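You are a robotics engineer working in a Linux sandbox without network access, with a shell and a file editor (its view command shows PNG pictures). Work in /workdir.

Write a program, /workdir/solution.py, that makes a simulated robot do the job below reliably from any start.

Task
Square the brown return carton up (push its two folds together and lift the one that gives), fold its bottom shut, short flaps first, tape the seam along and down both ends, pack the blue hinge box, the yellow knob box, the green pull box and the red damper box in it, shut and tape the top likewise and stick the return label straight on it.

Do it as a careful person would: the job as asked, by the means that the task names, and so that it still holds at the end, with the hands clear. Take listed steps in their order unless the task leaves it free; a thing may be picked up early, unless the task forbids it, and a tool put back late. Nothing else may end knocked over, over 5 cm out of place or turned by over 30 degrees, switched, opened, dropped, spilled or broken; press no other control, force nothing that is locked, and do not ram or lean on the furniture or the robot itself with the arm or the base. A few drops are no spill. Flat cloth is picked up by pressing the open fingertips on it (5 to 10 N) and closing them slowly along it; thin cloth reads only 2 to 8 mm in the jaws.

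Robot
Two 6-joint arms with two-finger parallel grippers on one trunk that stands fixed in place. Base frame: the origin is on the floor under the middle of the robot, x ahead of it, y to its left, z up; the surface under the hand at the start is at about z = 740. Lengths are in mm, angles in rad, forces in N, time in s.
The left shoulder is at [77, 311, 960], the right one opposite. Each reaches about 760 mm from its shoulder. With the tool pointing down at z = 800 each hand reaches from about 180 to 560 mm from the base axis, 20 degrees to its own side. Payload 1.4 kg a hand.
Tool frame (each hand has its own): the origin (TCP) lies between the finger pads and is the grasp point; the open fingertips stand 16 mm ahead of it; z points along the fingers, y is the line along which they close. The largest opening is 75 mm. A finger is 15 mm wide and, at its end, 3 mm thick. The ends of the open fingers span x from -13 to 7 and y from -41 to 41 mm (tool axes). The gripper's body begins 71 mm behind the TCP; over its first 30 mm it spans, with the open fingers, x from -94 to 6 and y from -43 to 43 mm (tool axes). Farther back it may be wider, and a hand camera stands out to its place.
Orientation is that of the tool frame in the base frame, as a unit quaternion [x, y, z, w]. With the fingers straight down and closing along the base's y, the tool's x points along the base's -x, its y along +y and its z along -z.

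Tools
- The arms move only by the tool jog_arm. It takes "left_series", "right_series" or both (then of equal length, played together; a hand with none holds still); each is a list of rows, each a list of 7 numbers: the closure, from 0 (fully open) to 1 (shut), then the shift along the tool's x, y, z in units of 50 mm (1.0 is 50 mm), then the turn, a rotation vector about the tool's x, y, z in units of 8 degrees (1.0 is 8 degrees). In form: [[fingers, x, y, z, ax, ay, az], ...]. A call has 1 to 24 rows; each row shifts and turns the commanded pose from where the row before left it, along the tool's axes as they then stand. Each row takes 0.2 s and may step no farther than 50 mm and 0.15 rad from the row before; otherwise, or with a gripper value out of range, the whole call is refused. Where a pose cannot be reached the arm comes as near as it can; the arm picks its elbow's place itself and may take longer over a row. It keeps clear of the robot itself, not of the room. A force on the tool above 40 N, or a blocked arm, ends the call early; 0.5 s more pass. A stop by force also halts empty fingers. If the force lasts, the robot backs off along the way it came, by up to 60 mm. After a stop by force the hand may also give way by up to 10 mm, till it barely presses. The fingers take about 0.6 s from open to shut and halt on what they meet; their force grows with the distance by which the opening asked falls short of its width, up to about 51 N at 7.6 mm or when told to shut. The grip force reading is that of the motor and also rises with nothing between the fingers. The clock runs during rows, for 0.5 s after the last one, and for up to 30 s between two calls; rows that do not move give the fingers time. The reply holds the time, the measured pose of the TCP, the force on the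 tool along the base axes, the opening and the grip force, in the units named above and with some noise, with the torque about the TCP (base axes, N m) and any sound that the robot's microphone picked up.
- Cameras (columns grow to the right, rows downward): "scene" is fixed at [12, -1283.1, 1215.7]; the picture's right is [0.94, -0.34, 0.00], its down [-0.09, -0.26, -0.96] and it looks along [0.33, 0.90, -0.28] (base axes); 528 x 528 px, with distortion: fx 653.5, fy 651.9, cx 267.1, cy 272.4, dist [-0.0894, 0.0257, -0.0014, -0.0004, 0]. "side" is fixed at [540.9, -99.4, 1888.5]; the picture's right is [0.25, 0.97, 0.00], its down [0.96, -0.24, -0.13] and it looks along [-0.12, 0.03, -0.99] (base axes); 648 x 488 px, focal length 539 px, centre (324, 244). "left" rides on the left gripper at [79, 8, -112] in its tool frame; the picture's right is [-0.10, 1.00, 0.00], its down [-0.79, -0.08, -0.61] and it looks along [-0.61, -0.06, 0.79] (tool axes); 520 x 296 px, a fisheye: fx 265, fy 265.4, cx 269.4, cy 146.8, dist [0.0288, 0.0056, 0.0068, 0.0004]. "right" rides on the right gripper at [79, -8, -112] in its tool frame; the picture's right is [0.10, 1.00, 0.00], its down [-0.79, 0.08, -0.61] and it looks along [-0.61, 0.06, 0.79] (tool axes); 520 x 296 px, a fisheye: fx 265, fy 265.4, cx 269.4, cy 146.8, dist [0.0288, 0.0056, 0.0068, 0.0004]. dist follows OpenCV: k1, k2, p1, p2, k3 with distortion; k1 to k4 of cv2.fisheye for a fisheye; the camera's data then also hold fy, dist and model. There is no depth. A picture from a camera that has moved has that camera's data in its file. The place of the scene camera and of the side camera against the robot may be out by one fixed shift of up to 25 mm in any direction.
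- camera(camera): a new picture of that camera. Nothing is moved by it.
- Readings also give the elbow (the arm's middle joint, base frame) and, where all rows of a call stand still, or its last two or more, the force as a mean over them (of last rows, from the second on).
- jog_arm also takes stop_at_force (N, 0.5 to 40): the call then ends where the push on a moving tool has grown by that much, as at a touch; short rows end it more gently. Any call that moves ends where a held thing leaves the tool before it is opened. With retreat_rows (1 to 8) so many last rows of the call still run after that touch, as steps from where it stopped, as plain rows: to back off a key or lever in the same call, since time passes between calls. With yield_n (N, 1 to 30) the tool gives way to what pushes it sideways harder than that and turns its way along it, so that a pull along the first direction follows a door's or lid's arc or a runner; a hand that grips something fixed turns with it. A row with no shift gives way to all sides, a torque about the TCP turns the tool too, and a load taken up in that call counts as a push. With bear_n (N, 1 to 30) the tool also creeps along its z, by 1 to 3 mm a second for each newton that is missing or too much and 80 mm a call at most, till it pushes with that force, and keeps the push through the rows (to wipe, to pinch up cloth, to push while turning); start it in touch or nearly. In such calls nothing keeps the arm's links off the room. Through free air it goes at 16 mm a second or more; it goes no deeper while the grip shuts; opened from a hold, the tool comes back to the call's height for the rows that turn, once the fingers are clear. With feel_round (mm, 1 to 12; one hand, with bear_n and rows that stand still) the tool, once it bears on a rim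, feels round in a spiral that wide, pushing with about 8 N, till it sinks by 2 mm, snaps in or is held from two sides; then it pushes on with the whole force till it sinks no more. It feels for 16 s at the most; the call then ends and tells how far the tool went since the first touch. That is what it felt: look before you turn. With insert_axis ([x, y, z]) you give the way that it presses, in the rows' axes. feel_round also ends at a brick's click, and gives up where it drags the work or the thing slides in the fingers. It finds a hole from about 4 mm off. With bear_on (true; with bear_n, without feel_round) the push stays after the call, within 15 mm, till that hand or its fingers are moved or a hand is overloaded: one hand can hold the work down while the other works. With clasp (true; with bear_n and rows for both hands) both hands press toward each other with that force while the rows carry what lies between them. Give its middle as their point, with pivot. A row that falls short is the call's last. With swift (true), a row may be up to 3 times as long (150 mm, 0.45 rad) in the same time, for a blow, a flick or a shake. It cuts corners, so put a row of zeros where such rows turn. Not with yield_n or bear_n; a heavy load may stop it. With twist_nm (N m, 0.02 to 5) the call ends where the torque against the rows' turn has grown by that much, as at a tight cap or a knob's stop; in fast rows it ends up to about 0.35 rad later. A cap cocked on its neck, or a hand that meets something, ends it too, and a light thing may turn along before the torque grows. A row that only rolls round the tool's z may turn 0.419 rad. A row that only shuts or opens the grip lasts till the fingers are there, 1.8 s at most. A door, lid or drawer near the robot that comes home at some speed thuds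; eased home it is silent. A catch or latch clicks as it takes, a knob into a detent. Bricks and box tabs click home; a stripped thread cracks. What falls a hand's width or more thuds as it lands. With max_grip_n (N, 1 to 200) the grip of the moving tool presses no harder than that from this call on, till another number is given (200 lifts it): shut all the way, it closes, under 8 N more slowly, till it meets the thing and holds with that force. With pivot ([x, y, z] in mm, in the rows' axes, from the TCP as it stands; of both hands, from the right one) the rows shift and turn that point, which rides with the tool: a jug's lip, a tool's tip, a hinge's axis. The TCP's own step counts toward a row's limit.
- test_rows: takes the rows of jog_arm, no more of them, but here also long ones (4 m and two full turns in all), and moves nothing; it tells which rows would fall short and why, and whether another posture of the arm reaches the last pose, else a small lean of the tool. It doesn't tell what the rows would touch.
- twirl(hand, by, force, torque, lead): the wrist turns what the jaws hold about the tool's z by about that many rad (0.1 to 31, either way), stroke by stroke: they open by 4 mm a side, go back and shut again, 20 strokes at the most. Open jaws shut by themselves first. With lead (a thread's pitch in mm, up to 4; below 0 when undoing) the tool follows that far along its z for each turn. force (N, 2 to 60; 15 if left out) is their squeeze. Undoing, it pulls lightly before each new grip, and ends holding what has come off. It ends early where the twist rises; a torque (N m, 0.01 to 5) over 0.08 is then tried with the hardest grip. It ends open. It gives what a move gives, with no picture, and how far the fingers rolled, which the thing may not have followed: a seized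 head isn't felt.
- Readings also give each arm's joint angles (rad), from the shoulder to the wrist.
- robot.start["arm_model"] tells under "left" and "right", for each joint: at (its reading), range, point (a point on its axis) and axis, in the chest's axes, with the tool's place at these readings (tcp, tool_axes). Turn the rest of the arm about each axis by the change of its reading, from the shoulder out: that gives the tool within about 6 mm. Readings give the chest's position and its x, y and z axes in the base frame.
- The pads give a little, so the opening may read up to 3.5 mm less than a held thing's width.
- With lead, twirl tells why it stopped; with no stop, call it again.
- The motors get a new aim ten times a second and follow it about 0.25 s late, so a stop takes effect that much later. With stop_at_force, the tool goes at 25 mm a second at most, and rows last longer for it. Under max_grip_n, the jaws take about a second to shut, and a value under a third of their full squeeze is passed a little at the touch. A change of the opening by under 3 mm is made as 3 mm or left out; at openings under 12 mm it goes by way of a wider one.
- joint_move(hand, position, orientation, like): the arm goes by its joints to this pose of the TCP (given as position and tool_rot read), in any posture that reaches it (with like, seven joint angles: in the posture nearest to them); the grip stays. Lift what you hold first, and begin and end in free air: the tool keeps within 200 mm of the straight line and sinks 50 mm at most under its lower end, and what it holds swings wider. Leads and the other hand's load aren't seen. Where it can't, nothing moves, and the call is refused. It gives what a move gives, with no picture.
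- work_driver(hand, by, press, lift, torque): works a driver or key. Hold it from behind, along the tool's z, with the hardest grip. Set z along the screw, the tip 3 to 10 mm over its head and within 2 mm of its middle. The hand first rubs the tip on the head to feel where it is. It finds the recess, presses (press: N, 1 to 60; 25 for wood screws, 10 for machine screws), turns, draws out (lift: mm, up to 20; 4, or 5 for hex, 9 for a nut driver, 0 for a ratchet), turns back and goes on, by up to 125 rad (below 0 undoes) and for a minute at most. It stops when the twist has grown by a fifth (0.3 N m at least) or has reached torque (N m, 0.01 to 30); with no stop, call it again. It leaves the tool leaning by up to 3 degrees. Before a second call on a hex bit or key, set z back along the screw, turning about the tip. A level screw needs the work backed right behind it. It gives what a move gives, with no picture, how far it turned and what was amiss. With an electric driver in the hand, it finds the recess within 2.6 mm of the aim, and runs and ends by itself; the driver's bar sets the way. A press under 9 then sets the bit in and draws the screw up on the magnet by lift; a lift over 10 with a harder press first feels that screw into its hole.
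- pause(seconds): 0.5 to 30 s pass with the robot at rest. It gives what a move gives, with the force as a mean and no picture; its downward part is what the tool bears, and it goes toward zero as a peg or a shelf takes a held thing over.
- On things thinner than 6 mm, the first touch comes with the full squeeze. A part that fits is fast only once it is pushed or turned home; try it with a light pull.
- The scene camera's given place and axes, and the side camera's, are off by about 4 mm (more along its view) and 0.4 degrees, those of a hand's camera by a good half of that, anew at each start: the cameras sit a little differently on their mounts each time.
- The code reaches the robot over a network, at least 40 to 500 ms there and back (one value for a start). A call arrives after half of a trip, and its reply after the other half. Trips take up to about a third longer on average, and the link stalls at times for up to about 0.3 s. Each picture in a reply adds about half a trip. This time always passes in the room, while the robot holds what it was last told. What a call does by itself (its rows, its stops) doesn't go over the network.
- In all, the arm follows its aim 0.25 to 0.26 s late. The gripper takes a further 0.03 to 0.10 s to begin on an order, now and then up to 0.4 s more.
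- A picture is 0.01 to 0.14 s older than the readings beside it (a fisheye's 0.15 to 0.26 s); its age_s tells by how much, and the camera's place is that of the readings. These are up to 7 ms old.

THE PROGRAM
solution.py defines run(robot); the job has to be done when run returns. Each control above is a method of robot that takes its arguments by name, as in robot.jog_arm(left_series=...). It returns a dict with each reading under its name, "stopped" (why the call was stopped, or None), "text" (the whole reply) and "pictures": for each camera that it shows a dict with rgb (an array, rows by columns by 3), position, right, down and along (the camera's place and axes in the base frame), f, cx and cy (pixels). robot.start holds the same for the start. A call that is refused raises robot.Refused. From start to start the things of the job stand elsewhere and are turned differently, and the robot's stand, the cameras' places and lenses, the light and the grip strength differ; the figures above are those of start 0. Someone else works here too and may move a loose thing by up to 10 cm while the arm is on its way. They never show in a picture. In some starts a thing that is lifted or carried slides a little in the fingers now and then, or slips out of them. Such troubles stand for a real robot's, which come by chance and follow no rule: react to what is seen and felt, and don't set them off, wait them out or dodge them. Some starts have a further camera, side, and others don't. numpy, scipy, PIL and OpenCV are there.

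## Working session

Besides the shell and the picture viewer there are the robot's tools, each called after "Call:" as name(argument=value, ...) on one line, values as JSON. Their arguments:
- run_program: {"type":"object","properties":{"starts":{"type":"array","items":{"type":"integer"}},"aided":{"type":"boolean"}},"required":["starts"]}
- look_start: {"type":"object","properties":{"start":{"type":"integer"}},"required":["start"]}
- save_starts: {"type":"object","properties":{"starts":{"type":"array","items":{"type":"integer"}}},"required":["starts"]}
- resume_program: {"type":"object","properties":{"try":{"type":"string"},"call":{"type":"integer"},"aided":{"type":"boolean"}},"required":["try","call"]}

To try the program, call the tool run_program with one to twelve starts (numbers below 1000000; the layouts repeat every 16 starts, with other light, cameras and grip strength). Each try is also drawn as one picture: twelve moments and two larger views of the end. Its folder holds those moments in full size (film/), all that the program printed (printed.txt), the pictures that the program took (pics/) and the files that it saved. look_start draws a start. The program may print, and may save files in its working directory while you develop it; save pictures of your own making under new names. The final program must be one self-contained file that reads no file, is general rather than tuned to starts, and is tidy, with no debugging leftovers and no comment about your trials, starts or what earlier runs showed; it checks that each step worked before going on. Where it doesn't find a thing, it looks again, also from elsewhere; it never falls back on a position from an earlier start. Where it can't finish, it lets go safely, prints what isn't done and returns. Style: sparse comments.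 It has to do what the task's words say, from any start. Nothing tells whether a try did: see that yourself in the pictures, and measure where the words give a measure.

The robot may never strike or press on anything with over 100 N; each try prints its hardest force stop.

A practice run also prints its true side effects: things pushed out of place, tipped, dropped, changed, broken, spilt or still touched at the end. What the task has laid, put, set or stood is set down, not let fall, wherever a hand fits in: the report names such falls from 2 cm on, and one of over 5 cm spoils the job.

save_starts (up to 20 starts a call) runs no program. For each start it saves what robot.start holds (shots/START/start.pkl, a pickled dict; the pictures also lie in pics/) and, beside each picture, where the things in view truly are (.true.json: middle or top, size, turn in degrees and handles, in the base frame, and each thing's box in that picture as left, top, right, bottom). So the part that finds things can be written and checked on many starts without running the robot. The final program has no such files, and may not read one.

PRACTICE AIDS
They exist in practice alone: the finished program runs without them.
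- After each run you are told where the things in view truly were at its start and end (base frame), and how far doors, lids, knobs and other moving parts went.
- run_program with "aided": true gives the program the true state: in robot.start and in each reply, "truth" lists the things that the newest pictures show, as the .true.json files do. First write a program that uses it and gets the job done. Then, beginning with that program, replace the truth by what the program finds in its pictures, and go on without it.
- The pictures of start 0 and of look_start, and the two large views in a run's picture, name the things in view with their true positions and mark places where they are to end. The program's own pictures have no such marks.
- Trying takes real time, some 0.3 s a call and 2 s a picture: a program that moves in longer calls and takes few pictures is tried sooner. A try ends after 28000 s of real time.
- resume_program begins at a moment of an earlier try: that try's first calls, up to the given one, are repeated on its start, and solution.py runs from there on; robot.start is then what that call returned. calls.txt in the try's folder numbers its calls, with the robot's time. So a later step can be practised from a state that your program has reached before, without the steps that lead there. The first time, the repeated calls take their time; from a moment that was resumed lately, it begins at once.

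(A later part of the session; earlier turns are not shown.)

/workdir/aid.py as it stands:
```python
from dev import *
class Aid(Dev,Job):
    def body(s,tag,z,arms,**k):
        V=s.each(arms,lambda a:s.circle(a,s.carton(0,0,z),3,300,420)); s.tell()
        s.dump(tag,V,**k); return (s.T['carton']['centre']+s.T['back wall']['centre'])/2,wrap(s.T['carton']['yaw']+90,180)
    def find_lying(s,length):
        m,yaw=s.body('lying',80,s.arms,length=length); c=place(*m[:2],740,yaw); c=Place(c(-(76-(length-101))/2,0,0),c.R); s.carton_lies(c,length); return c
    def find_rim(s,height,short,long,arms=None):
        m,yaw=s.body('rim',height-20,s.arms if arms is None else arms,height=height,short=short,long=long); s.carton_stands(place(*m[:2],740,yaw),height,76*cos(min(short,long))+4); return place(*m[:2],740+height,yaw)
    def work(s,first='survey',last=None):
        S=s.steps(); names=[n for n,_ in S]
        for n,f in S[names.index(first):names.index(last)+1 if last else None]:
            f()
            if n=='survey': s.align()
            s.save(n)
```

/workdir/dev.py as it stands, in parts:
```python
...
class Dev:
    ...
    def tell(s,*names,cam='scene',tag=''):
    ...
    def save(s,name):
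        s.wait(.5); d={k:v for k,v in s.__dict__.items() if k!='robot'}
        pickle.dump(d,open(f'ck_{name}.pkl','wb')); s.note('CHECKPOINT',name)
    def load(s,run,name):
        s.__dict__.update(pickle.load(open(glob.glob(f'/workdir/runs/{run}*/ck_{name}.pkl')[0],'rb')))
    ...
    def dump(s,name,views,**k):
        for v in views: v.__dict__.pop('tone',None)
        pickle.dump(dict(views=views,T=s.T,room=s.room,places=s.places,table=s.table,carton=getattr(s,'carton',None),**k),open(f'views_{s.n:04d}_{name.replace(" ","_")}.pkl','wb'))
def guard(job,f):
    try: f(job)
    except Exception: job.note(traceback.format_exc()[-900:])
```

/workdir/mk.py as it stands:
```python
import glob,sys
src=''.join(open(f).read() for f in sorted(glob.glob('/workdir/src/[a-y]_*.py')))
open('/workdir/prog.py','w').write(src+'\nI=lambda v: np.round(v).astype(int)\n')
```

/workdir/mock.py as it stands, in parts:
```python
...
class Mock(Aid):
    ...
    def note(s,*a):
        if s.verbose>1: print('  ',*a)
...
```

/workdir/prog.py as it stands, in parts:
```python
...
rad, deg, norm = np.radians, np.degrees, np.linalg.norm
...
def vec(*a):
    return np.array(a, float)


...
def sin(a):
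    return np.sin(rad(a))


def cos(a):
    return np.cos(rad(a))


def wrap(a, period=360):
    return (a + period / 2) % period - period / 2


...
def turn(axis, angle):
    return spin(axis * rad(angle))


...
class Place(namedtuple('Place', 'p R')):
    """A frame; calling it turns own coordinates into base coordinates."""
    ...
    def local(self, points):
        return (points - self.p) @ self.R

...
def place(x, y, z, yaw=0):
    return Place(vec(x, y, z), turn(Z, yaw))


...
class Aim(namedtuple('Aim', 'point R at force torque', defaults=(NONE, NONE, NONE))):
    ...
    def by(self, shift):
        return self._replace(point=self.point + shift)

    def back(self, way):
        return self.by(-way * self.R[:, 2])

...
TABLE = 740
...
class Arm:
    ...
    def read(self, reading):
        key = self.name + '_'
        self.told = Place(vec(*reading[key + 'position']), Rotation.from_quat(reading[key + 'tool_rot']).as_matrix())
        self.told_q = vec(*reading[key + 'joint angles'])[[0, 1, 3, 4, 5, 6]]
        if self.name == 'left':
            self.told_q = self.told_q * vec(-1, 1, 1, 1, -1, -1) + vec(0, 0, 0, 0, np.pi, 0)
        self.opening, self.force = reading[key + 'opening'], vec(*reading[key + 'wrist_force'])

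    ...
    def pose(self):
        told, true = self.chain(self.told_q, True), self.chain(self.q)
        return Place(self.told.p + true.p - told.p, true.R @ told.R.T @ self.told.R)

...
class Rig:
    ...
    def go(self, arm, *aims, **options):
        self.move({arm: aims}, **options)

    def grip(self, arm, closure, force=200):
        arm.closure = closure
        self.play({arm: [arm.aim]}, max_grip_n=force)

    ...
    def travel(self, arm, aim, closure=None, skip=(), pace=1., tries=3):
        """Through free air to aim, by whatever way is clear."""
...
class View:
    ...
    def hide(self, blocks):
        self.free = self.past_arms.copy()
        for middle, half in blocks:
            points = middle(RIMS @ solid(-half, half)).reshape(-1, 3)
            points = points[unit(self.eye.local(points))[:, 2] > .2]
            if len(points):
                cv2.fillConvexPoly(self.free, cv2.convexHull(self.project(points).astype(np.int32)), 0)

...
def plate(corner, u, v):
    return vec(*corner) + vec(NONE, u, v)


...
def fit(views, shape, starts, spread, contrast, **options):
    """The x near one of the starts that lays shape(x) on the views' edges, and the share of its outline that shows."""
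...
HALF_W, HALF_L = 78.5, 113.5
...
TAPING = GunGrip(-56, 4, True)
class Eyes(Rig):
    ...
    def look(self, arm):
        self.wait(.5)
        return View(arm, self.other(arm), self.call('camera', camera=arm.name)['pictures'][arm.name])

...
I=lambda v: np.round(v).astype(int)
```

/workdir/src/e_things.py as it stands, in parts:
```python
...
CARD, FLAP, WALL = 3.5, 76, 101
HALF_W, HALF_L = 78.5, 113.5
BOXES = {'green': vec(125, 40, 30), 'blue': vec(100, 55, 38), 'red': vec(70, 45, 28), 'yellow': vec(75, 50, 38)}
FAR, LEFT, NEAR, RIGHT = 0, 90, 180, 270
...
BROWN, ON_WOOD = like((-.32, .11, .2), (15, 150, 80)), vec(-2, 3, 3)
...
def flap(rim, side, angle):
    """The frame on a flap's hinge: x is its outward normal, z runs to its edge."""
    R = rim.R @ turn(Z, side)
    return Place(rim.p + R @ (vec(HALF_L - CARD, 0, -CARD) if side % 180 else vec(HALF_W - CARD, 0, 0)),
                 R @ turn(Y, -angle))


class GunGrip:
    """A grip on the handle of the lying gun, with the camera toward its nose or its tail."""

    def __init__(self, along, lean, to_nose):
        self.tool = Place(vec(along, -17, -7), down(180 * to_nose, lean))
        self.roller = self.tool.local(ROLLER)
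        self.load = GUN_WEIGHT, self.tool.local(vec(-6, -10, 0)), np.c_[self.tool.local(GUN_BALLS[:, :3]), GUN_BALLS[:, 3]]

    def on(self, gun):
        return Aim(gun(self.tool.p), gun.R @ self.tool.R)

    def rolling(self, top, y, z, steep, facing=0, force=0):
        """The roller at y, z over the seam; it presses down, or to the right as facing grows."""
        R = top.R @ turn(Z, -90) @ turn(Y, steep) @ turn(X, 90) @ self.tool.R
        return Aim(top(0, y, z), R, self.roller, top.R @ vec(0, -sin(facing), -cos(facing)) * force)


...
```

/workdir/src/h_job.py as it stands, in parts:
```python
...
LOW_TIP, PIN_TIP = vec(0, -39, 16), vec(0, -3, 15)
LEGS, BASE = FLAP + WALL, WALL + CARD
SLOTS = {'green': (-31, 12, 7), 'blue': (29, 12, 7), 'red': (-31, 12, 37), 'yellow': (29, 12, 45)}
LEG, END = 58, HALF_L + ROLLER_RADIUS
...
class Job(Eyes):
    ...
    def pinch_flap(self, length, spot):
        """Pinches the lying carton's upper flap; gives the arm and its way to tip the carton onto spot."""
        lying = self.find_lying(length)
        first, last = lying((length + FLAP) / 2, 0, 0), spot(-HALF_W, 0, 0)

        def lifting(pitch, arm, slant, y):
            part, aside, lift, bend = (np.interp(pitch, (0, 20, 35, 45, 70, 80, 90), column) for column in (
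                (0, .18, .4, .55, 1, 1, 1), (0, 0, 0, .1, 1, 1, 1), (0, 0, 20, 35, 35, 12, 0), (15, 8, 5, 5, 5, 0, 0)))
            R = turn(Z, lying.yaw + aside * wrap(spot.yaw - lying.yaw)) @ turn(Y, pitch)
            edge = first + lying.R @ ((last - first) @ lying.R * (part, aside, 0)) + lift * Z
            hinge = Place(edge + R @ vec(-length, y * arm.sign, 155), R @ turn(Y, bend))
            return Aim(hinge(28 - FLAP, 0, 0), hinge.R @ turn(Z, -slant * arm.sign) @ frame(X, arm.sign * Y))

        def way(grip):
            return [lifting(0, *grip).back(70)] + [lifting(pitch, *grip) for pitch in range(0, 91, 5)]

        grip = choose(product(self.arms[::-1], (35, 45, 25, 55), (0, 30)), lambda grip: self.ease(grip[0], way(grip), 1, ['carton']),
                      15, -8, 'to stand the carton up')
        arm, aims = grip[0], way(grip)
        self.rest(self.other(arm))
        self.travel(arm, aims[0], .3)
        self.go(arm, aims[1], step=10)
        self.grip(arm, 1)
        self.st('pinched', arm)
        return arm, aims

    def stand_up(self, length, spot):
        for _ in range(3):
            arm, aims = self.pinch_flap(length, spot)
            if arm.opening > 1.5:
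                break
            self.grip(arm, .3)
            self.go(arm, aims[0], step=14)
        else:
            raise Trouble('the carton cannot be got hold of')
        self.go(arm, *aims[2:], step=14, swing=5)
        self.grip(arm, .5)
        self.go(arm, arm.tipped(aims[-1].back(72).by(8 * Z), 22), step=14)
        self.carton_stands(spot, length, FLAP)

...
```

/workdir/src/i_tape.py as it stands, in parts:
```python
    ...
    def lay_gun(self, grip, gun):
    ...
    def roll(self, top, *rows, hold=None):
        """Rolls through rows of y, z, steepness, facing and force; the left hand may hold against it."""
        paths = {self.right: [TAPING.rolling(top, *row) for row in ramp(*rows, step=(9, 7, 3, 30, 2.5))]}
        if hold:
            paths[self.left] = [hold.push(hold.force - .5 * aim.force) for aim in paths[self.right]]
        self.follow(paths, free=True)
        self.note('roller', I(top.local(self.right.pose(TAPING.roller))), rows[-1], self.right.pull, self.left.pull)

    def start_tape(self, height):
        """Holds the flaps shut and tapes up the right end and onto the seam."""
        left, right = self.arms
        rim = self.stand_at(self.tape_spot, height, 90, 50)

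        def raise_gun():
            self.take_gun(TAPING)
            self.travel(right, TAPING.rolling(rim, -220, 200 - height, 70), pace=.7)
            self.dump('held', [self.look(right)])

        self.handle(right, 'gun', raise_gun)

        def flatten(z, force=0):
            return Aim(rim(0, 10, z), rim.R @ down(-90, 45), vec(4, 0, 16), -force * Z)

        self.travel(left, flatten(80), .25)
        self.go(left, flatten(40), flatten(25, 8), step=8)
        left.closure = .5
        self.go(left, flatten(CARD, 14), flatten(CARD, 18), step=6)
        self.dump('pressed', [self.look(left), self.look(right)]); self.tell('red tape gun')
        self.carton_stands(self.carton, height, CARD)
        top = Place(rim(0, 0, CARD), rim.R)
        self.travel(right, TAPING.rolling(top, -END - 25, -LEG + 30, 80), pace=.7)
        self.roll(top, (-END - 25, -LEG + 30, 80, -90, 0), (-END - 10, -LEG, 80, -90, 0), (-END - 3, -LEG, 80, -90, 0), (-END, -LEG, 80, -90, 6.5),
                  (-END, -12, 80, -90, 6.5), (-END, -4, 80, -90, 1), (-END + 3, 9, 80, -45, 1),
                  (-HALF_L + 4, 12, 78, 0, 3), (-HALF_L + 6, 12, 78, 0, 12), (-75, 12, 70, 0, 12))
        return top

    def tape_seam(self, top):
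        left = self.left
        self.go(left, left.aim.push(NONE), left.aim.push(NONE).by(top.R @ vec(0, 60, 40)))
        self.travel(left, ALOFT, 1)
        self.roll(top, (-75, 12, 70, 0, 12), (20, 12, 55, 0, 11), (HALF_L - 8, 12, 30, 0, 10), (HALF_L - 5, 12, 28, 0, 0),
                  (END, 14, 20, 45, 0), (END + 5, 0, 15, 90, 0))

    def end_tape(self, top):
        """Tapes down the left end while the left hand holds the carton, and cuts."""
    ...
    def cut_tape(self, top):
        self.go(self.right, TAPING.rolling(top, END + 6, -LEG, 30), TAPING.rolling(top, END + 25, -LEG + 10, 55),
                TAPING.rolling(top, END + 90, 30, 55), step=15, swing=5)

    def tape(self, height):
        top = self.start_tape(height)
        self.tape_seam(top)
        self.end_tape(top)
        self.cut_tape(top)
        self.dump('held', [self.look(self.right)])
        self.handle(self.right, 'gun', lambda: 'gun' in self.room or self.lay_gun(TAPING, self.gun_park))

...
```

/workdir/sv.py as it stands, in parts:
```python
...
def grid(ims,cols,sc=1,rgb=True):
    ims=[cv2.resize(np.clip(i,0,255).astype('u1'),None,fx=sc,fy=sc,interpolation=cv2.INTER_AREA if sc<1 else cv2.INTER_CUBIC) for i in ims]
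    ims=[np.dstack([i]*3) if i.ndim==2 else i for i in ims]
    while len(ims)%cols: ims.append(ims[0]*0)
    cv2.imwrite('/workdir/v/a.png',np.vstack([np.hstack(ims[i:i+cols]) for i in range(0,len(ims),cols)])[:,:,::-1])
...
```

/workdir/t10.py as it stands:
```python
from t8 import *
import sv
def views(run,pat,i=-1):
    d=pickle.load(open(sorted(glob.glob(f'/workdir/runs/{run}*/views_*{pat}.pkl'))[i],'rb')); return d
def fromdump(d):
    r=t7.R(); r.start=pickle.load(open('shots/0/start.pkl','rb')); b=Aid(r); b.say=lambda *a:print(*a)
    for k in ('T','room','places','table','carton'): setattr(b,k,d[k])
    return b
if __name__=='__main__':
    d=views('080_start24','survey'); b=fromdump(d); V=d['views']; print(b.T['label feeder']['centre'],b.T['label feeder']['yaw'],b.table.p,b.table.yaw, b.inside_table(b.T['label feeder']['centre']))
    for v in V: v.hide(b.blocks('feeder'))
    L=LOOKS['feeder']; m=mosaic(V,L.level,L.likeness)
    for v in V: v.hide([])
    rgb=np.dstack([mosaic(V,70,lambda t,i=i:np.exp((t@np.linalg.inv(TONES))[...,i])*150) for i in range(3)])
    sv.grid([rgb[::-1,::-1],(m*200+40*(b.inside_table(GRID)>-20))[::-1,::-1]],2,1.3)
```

View /workdir/v/a.png

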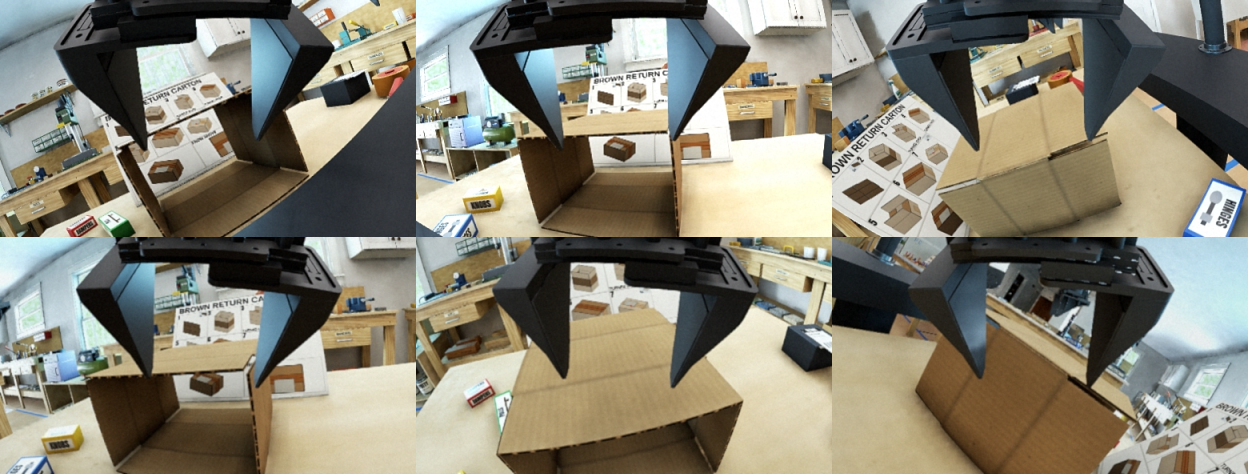

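```bash
cd /workdir && python3 - <<'E'
def sub(f,a,b,n=1):
    s=open(f).read(); assert s.count(a)>=1,(f,a); open(f,'w').write(s.replace(a,b,n))
sub('src/h_job.py',"return [lifting(0, *grip).back(70)] + [lifting(pitch, *grip) for pitch in range(0, 91, 5)]","return [lifting(0, *grip).back(70).by(-15 * Z)] + [lifting(pitch, *grip) for pitch in range(0, 91, 5)]")
sub('src/h_job.py','''        self.travel(arm, aims[0], .3)
        self.go(arm, aims[1], step=10)
''','''        self.travel(arm, aims[0], .2)
        self.go(arm, aims[1].by(-12 * Z), aims[1], step=10)
''')
sub('src/h_job.py','''            self.grip(arm, .3)
            self.go(arm, aims[0], step=14)''','''            self.grip(arm, .2)
            self.go(arm, aims[1].by(-12 * Z), aims[0], step=14)''')
sub('src/h_job.py','(35, 45, 25, 55), (0, 30))','(35, 45, 25, 55), (20, 40))')
sub('src/i_tape.py','''        self.roll(top, (-END - 25, -LEG + 30, 80, -90, 0), (-END - 10, -LEG, 80, -90, 0), (-END - 3, -LEG, 80, -90, 0), (-END, -LEG, 80, -90, 6.5),
                  (-END, -12, 80, -90, 6.5), (-END, -4, 80, -90, 1), (-END + 3, 9, 80, -45, 1),
                  (-HALF_L + 4, 12, 78, 0, 3), (-HALF_L + 6, 12, 78, 0, 12), (-75, 12, 70, 0, 12))
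        return top
''','''        return top

    def first_leg(self, top):
        self.roll(top, (-END - 25, -LEG + 30, 80, -90, 0), (-END - 10, -LEG, 80, -90, 0), (-END - 3, -LEG, 80, -90, 0),
                  (-END, -LEG, 80, -90, 6.5), (-END, -12, 80, -90, 6.5), (-END, -4, 80, -90, 1), (-END, 16, 80, -90, 0),
                  (-HALF_L + 12, 16, 78, 0, 0), (-HALF_L + 12, 13, 78, 0, 0), (-HALF_L + 12, 12, 78, 0, 12), (-75, 12, 70, 0, 12))
''')
sub('src/i_tape.py','''        top = self.start_tape(height)
''','''        top = self.start_tape(height)
        self.first_leg(top)
''')
E
python3 mk.py; cat > solution.py <<'E'
import sys; sys.path.insert(0,'/workdir')
from aid import *
class B(Aid):
    def follow(s,paths,**k):
        for i in range(max(map(len,paths.values()))):
            super().follow({a:[p[min(i,len(p)-1)]] for a,p in paths.items()},**k)
            if s.right in paths and hasattr(s,'top'): r=s.right; s.note('R',I(s.top.local(r.aim.point)),I(s.top.local(r.pose(r.aim.at))),'F',I(r.force),I(r.pull))
def main(b):
    b.load('083_start30','long')
    b.top=top=b.start_tape(LEGS); b.save('pressed')
    b.first_leg(top); b.tell('red tape gun'); b.dump('leg',[b.look(b.left),b.look(b.right)])
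    b.tape_seam(top); b.tell(); b.save('seam'); b.end_tape(top); b.cut_tape(top); b.tell(); b.lay_gun(TAPING,b.gun_park)
    b.find_rim(LEGS,90,90)
def run(robot): guard(B(robot),main)
E
```

```text
(no output)
```

Call:
resume_program(try="083_start30", call=307, aided=true)

```text
start 30: the program ran to its end; ended at 939 s after 190 calls; force stops 0; side effects: none; picture: runs/084_start30/film.png
truly, at the start (base frame, mm): brown return carton middle [460.0, 101.0, 742.0], turned -102.0 degrees; blue hinge box middle [371.0, 365.0, 759.0], turned -2.0 degrees; brown return carton inside top [416.0, 110.0, 818.0], turned -102.0 degrees; yellow knob box middle [491.0, 294.0, 759.0], turned 118.0 degrees; green pull box middle [617.0, 329.0, 755.0], turned -30.0 degrees; red damper box middle [679.0, 219.0, 754.0], turned 100.0 degrees; return label middle [680.0, -436.0, 815.0], turned -89.0 degrees; brown return carton back bottom flap middle [342.0, -27.0, 751.0], turned to 0.0 degrees (shut 90.0, open 0.0); brown return carton left bottom flap middle [384.0, 153.0, 748.0], turned to 0.0 degrees (shut 90.0, open 0.0); brown return carton back wall middle [429.0, -45.0, 751.0], turned to 178.0 degrees (shut 90.0, open 0.0); brown return carton front bottom flap middle [373.0, 120.0, 742.0], turned to 0.0 degrees (shut 90.0, open 0.0); brown return carton left wall middle [467.0, 136.0, 748.0], turned to 2.0 degrees (shut 90.0, open 0.0); brown return carton back top flap middle [516.0, -64.0, 751.0], turned to 0.0 degrees (shut 90.0, open 0.0); brown return carton left top flap middle [550.0, 118.0, 748.0], turned to 0.0 degrees (shut 90.0, open 0.0); brown return carton front top flap middle [547.0, 83.0, 742.0], turned to 0.0 degrees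 (shut 90.0, open 0.0); red tape gun middle [517.0, -265.0, 769.0], turned 4.0 degrees
truly, at the end (base frame, mm): brown return carton middle [378.0, -103.0, 866.0], turned -83.0 degrees; blue hinge box middle [371.0, 365.0, 759.0], turned -2.0 degrees; brown return carton inside top [454.0, -94.0, 911.0], turned -83.0 degrees; yellow knob box middle [491.0, 294.0, 759.0], turned 118.0 degrees; green pull box middle [617.0, 329.0, 755.0], turned -30.0 degrees; red damper box middle [679.0, 219.0, 754.0], turned 100.0 degrees; return label middle [680.0, -436.0, 815.0], turned -89.0 degrees; brown return carton front bottom flap middle [416.0, -99.0, 917.0], turned to 90.6 degrees (shut 90.0, open 0.0); brown return carton left bottom flap middle [446.0, -20.0, 910.0], turned to 94.2 degrees (shut 90.0, open 0.0); brown return carton left wall middle [441.0, 17.0, 866.0], turned to 90.4 degrees (shut 90.0, open 0.0); brown return carton back bottom flap middle [492.0, -89.0, 917.0], turned to 90.4 degrees (shut 90.0, open 0.0); brown return carton front top flap middle [378.0, -103.0, 778.0], turned to 0.7 degrees (shut 90.0, open 0.0); brown return carton left top flap middle [441.0, 17.0, 782.0], turned to -0.0 degrees (shut 90.0, open 0.0); brown return carton back wall middle [530.0, -84.0, 866.0], turned to 89.6 degrees (shut 90.0, open 0.0); brown return carton right wall middle [467.0, -205.0, 866.0], turned to 90.4 degrees (shut 90.0, open 0.0); brown return carton back top flap middle [529.0, -84.0, 778.0], turned to 1.7 degrees (shut 90.0, open 0.0)
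truly, parts that move: brown return carton back bottom flap turns from 90 (shut) to 0 (open) degrees: 0 at the start, -10.3 to 90.6 on the way, 90.4 at the end; brown return carton left bottom flap turns from 90 (shut) to 0 (open) degrees: 0 at the start, 0 to 154.4 on the way, 94.2 at the end; brown return carton back wall turns from 90 (shut) to 0 (open) degrees: 178 at the start, 45.5 to 178 on the way, 89.6 at the end; brown return carton front bottom flap turns from 90 (shut) to 0 (open) degrees: 0 at the start, -1 to 90.6 on the way, 90.6 at the end; brown return carton left wall turns from 90 (shut) to 0 (open) degrees: 2 at the start, 2 to 134.5 on the way, 90.4 at the end; brown return carton back top flap turns from 90 (shut) to 0 (open) degrees: 0 at the start, -1.1 to 2.7 on the way, 1.7 at the end; brown return carton left top flap turns from 90 (shut) to 0 (open) degrees: 0 at the start, 0 to 0 on the way, -0 at the end; brown return carton front top flap turns from 90 (shut) to 0 (open) degrees: 0 at the start, -0.5 to 6.7 on the way, 0.7 at the end
```

```bash
cd /workdir; ./ll | awk '/CHECKPOINT pressed/{f=1}f' | sed 's/^\[[0-9]* [0-9]*s\] //; s/ red tape gun//; s/carton //' | awk '/^R/{n++; if(n>36&&n%3)next}1' | cut -c1-110
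```

```text
CHECKPOINT pressed
R [0 -148 -34] [7 -145 -22] F [0 0 -2] [1 0 -1]
R [0 -144 -40] [3 -142 -38] F [1 0 -4] [0 0 -1]
R [0 -142 -46] [1 -140 -43] F [0 0 -4] [1 0 -1]
R [0 -138 -52] [1 -137 -52] F [-1 -2 -2] [0 0 -1]
R [0 -136 -58] [0 -134 -58] F [-1 1 -4] [0 0 -1]
R [0 -128 -58] [-1 -129 -59] F [-2 -1 -4] [0 0 -1]
R [0 -128 -58] [-1 -125 -60] F [0 -2 -5] [0 0 -1]
R [0 -126 -58] [0 -123 -59] F [0 -5 -4] [0 0 0]
R [0 -126 -58] [-1 -120 -59] F [-1 -7 -4] [0 0 0]
R [0 -126 -51] [-1 -120 -55] F [1 -6 -7] [-1 0 0]
heard: rip
R [0 -126 -45] [-2 -120 -46] F [0 -6 -8] [-1 0 0]
R [0 -126 -38] [-1 -120 -40] F [0 -6 -6] [-1 0 0]
heard: rip
R [0 -126 -32] [-1 -120 -31] F [0 -7 -7] [0 0 0]
R [0 -126 -25] [0 -120 -26] F [2 -6 -6] [-1 0 0]
R [0 -126 -19] [0 -120 -18] F [0 -5 -6] [-1 0 0]
heard: rip
R [0 -126 -12] [0 -120 -11] F [0 -6 -6] [-1 0 0]
R [0 -126 -9] [0 -121 -8] F [1 -4 -6] [0 0 0]
R [0 -126 -7] [0 -122 -5] F [2 -2 -7] [0 0 -1]
R [0 -126 -4] [1 -123 -4] F [0 0 -5] [0 0 0]
R [0 -126 3] [3 -120 8] F [0 0 -5] [0 0 -1]
R [0 -126 9] [1 -121 11] F [1 0 -6] [0 0 -1]
R [0 -126 16] [0 -123 16] F [0 0 -4] [0 0 -1]
R [0 -118 16] [-1 -118 16] F [0 0 -3] [0 0 -1]
R [0 -110 16] [0 -109 17] F [0 0 -3] [0 0 -1]
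R [0 -102 16] [0 -100 16] F [-2 -1 -6] [0 0 -1]
R [0 -102 13] [1 -100 16] F [0 0 -3] [1 0 -1]
heard: rip
R [0 -102 13] [-1 -102 13] F [0 1 -2] [1 0 0]
R [0 -102 13] [-1 -101 12] F [0 0 1] [1 0 0]
R [0 -102 12] [-1 -101 11] F [0 0 3] [1 0 0]
R [0 -102 12] [-2 -102 11] F [0 1 4] [1 0 0]
R [0 -102 12] [-2 -102 10] F [-1 0 7] [2 0 0]
R [0 -93 12] [-1 -99 10] F [0 -1 6] [1 0 0]
heard: rip
R [0 -84 12] [-1 -88 10] F [-1 -1 6] [1 0 0]
R [0 -75 12] [0 -77 10] F [-1 -2 6] [1 0 0]
roller [0 -77 10] (-75, 12, 70, 0, 12) [1.3 0.4 0. ] [0. 0. 0.]
[367 -97 866] yaw -83 | lw 90 rb 95 rw 90 | [444 -166 1081] -79.8 91
heard: rip
R [0 -66 12] [0 -65 11] F [-2 -2 6] [1 0 0]
R [0 -58 12] [0 -57 11] F [0 -2 5] [1 0 0]
heard: rip
heard: rip
R [0 -32 12] [1 -31 11] F [-1 -2 6] [1 0 0]
heard: rip
R [0 -6 12] [1 -6 11] F [-1 -2 5] [0 0 0]
heard: rip
R [0 20 12] [0 19 11] F [-1 -2 5] [0 0 0]
heard: rip
heard: rip
R [0 46 12] [1 47 11] F [-2 -3 4] [0 0 0]
heard: rip
R [0 71 12] [0 74 10] F [0 -3 5] [0 0 0]
heard: rip
heard: rip
R [0 97 12] [0 96 10] F [-1 -4 4] [0 0 0]
R [0 107 12] [-1 108 12] F [0 -2 -2] [0 0 0]
R [0 114 13] [0 116 13] F [0 -2 -5] [1 -1 -1]
R [0 128 7] [0 128 7] F [-1 -5 -5] [1 -1 -1]
roller [-1 131 1] (130.5, 0, 15, 90, 0) [0.7 -0.8 -1.1] [0. 0. 0.]
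[367 -97 866] yaw -83 | bt 2 lw 90 rb 95 rw 90
CHECKPOINT seam
R [0 130 -4] [-2 130 -4] F [-2 -2 -4] [1 -1 -1]
R [0 130 -10] [0 130 -10] F [-1 -5 -2] [1 -1 -1]
roller [0 130 -10] (130.5, -10, 0, 90, 0) [0.9 -0.6 -0.8] [0. 0. 0.]
hold [-0. 20. 0.] [70 -12 -71]
hold l [438 -69 916] miss [1 0 5] [0 0 0] F [-1 -1 11] o 0
[367 -97 866] yaw -83 | bt 2 lw 90 rb 95 rw 90 | [402 175 967] -83.8 91
heard: rip
R [0 125 -11] [1 124 -16] F [0 2 -5] [0 0 1]
R [0 125 -25] [-1 121 -13] F [-1 0 -4] [1 0 0]
heard: rip
heard: rip
R [0 125 -45] [-2 121 -46] F [-2 -1 -2] [1 0 -1]
R [0 125 -58] [-1 122 -58] F [-1 1 -3] [2 0 -2]
roller [6 131 -61] (125.5, -58, 0, 90, 0) [1.2 -0.2 -1.1] [1.2 -1.6 0. ]
hold l [437 -83 917] miss [2 14 4] [2 0 1] F [1 -1 9] o 0
[367 -100 866] yaw -83 | bt 2 lw 90 rb 95 rw 90 | [406 175 917] -82.8 92
heard: snap
[367 -100 866] yaw -83 | bt 2 lw 90 rb 95 rw 90
```

```bash
cd /workdir && cat > t11.py <<'E'
from t10 import *
d=views('084','rim'); p=views('084','pressed'); l=views('084','leg'); sv.grid([v.rgb[::-1,::-1] for v in d['views']+p['views']+l['views'][1:]],3,.85)
E
rm -f v/a.png; python3 t11.py
```

```text
(no output)
```

View /workdir/v/a.png

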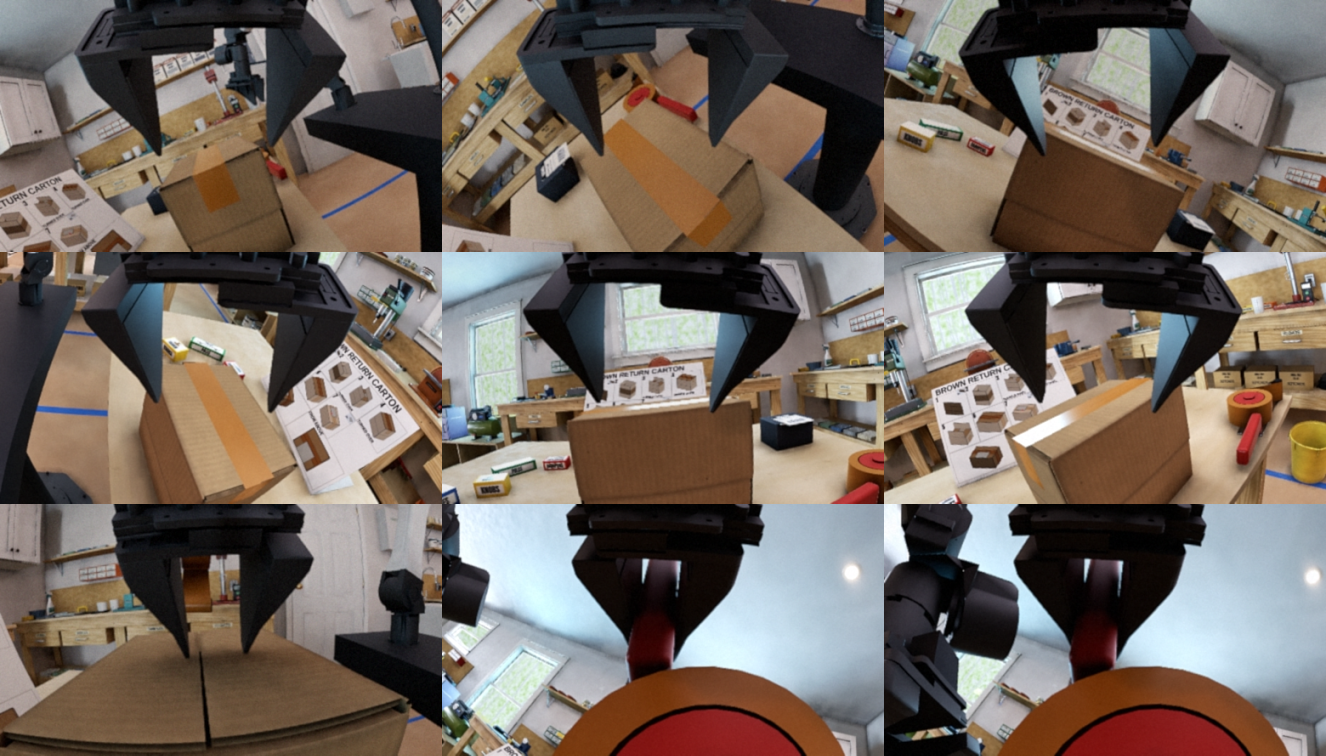

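```bash
cd /workdir
python3 - <<'E'
def sub(f,a,b,n=1):
    s=open(f).read(); assert s.count(a)>=1,(f,a); open(f,'w').write(s.replace(a,b,n))
sub('src/e_things.py','''class GunGrip:''','''def shell(x, height, lying):
    """The squared carton's plates; x holds x, y, yaw, its shear and the angles of its upper flaps."""
    plates = [plate((-HALF_W, -HALF_L, 0), 2 * HALF_W * X, 2 * HALF_L * Y)] if height == BASE else []
    for side, angle in zip((FAR, LEFT, NEAR, RIGHT), x[4:]):
        out, half = (HALF_L, HALF_W) if side % 180 else (HALF_W, HALF_L)
        plates.append(place(0, 0, 0, side)(plate((out, -half, 0), 2 * half * Y, height * Z)))
        plates.append(flap(place(0, 0, height), side, angle)(plate((CARD, 4 - half, 0), 2 * (half - 4) * Y, FLAP * Z)))
    plates = np.array(plates) @ vec([cos(x[3]), sin(x[3]), 0], Y, Z)
    if lying:
        plates = plates @ turn(Y, 90) + vec((height + FLAP) / 2, 0, HALF_W * cos(x[3]))
    return place(x[0], x[1], TABLE, x[2])(plates)


class GunGrip:''')
sub('src/e_things.py','HALF_W, HALF_L = 78.5, 113.5\n','HALF_W, HALF_L, LEGS, BASE = 78.5, 113.5, FLAP + WALL, WALL + CARD\n')
sub('src/h_job.py','LEGS, BASE = FLAP + WALL, WALL + CARD\n','')
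E
python3 mk.py; cat > t12.py <<'E'
from t10 import *
def truth(d,lying):
    T=d['T']; m=(T['carton']['centre']+T['back wall']['centre'])/2; yaw=wrap(T['carton']['yaw']+90,180); h=d.get('height',d.get('length'))
    c=place(*m[:2],0,yaw)
    if lying: c=Place(c(-(76-(h-101))/2,0,0),c.R)
    end='bottom' if h==LEGS else 'top'; A=[]
    for side in (FAR,LEFT,NEAR,RIGHT):
        dirn=c.R@turn(Z,side)@X
        if lying: A.append(0); continue
        k=max((k for k in T if k.endswith(end+' flap')),key=lambda k:(T[k]['centre']-m)@dirn); A.append(T[k]['now'])
    o=c.local(T['back wall']['centre'])-c.local(T['carton']['centre']); o=o*np.sign(o[2 if lying else 0])
    return np.r_[c.p[:2],yaw,deg(np.arcsin(o[1]/153.5)),A],h
def files(): return [f for f in sorted(glob.glob('runs/08*/views_*_lying.pkl')+glob.glob('runs/08*/views_*_rim.pkl'))]
def one(f,creases,contrast,seed=0):
    d=pickle.load(open(f,'rb')); lying='lying' in f; b=fromdump(d); t,h=truth(d,lying)
    if abs(t[3])>20 or d['T']['carton']['tilt'] not in (0,1,89,90,91,179,180) or abs(t[2])>25: return
    V=d['views']; r=np.random.default_rng(seed)
    s=np.r_[t[:3]+r.uniform(-1,1,3)*(22,22,6),0,(0,0,0,0) if lying else [d['long'],d['short']]*2]
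    for v in V: v.hide([])
    t0=time.time(); x,q=fit(V,lambda x:shell(x,h,lying),[s],(30,30,9,4,8,8,8,8),contrast,creases=creases)
    return f,x-t,q,time.time()-t0,x,V,h,lying
if __name__=='__main__':
  for cr in (0,.6):
    R=[r for f in files() if (r:=one(f,cr,ON_WOOD))]
    E=np.array([r[1] for r in R]); print(cr,len(R),'med',np.median(E,0),'rms',np.sqrt((E**2).mean(0)),'q',np.percentile([r[2] for r in R],(0,10,50))*100,np.mean([r[3] for r in R]))
    for r in R:
        if (np.abs(r[1])>(4,4,2,3,8,8,8,8)).any(): print('  ',r[0][5:].replace('views_',''),I(r[1]),round(r[2],2))
E
OMP_NUM_THREADS=1 python3 t12.py
```

```text
0 41 med [ 2.5  0.5 -0.1  0.1  3.3  0.9  0.1  0.6] rms [3.  2.  0.8 1.5 7.3 6.3 8.1 3.7] q [51.7 57.  66.3] 0.07651481395814477
   080_start29/0280_rim.pkl [ 5 -1  1 -1  0 -2  1 -2] 0.68
   083_start24/0277_lying.pkl [-1  4  0  3  1  6  0  1] 0.52
   083_start26/0284_rim.pkl [ 5 -1  1 -2  1 -1 -1 -3] 0.66
   083_start26/0384_rim.pkl [  3  -2   1  -2   6 -10   0  -9] 0.57
   083_start26/0594_rim.pkl [ 3  2 -1  2 39 -3 49 -3] 0.55
   083_start27/0248_rim.pkl [-1 -6  0 -4  5 -1 -2  7] 0.68
   083_start27/0347_rim.pkl [-2  0  0  2  3 -9  4 -4] 0.57
   083_start30/0229_rim.pkl [ 5  3 -1  2  3  0 -3 -1] 0.66
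   083_start30/0262_rim.pkl [ 7  1  2  1  5 -6  0 -4] 0.67
   083_start30/0328_rim.pkl [  5   2   0   2   1 -13   3   1] 0.62
   083_start30/0829_rim.pkl [ 4  1 -1  1  3  1 -1  4] 0.71
   083_start30/0918_rim.pkl [ 3  4 -1  2  3  2  0  2] 0.68
   083_start30/0950_rim.pkl [ 4 -1  1 -2  3 30  1 -4] 0.66
   083_start30/1016_rim.pkl [  4  -1   2  -2   4   2   5 -13] 0.68
   083_start30/1175_rim.pkl [ 1  3 -1  1 10  2  2 -4] 0.77
   084_start30/0328_rim.pkl [  5   2   0   2   1 -13   4  -4] 0.62
   084_start30/0497_rim.pkl [ 5  0  1  0 12 -4 12 -3] 0.52
0.6 41 med [ 2.1  0.4 -0.2  0.2  2.9  1.3  0.3  1.4] rms [2.8 2.1 0.7 1.6 7.  4.8 6.2 2.7] q [49.2 56.2 67.1] 0.09521443087880205
   080_start29/0280_rim.pkl [ 4  0  1 -1  1  3  1  2] 0.68
   083_start24/0277_lying.pkl [-1  8  0  6  5  8  1  0] 0.49
   083_start26/0594_rim.pkl [ 2  2 -1  2 40 -2 38 -2] 0.54
   083_start27/0248_rim.pkl [-1 -5  0 -4  4 -1 -1  6] 0.68
   083_start30/0229_rim.pkl [ 5  3 -1  1  3  1  0 -1] 0.67
   083_start30/0262_rim.pkl [7 1 2 1 5 1 0 1] 0.68
   083_start30/0328_rim.pkl [ 5  1  0  2  1 -3  2 -4] 0.62
   083_start30/0829_rim.pkl [ 4  1 -1  1  3  1 -1  2] 0.71
   083_start30/0950_rim.pkl [ 4  0  1 -2  3 25  1  2] 0.66
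   084_start30/0328_rim.pkl [ 5  2  0  2  1 -3  2 -4] 0.62
   084_start30/0497_rim.pkl [ 5  0  1  0 10 -5  9 -7] 0.52
```

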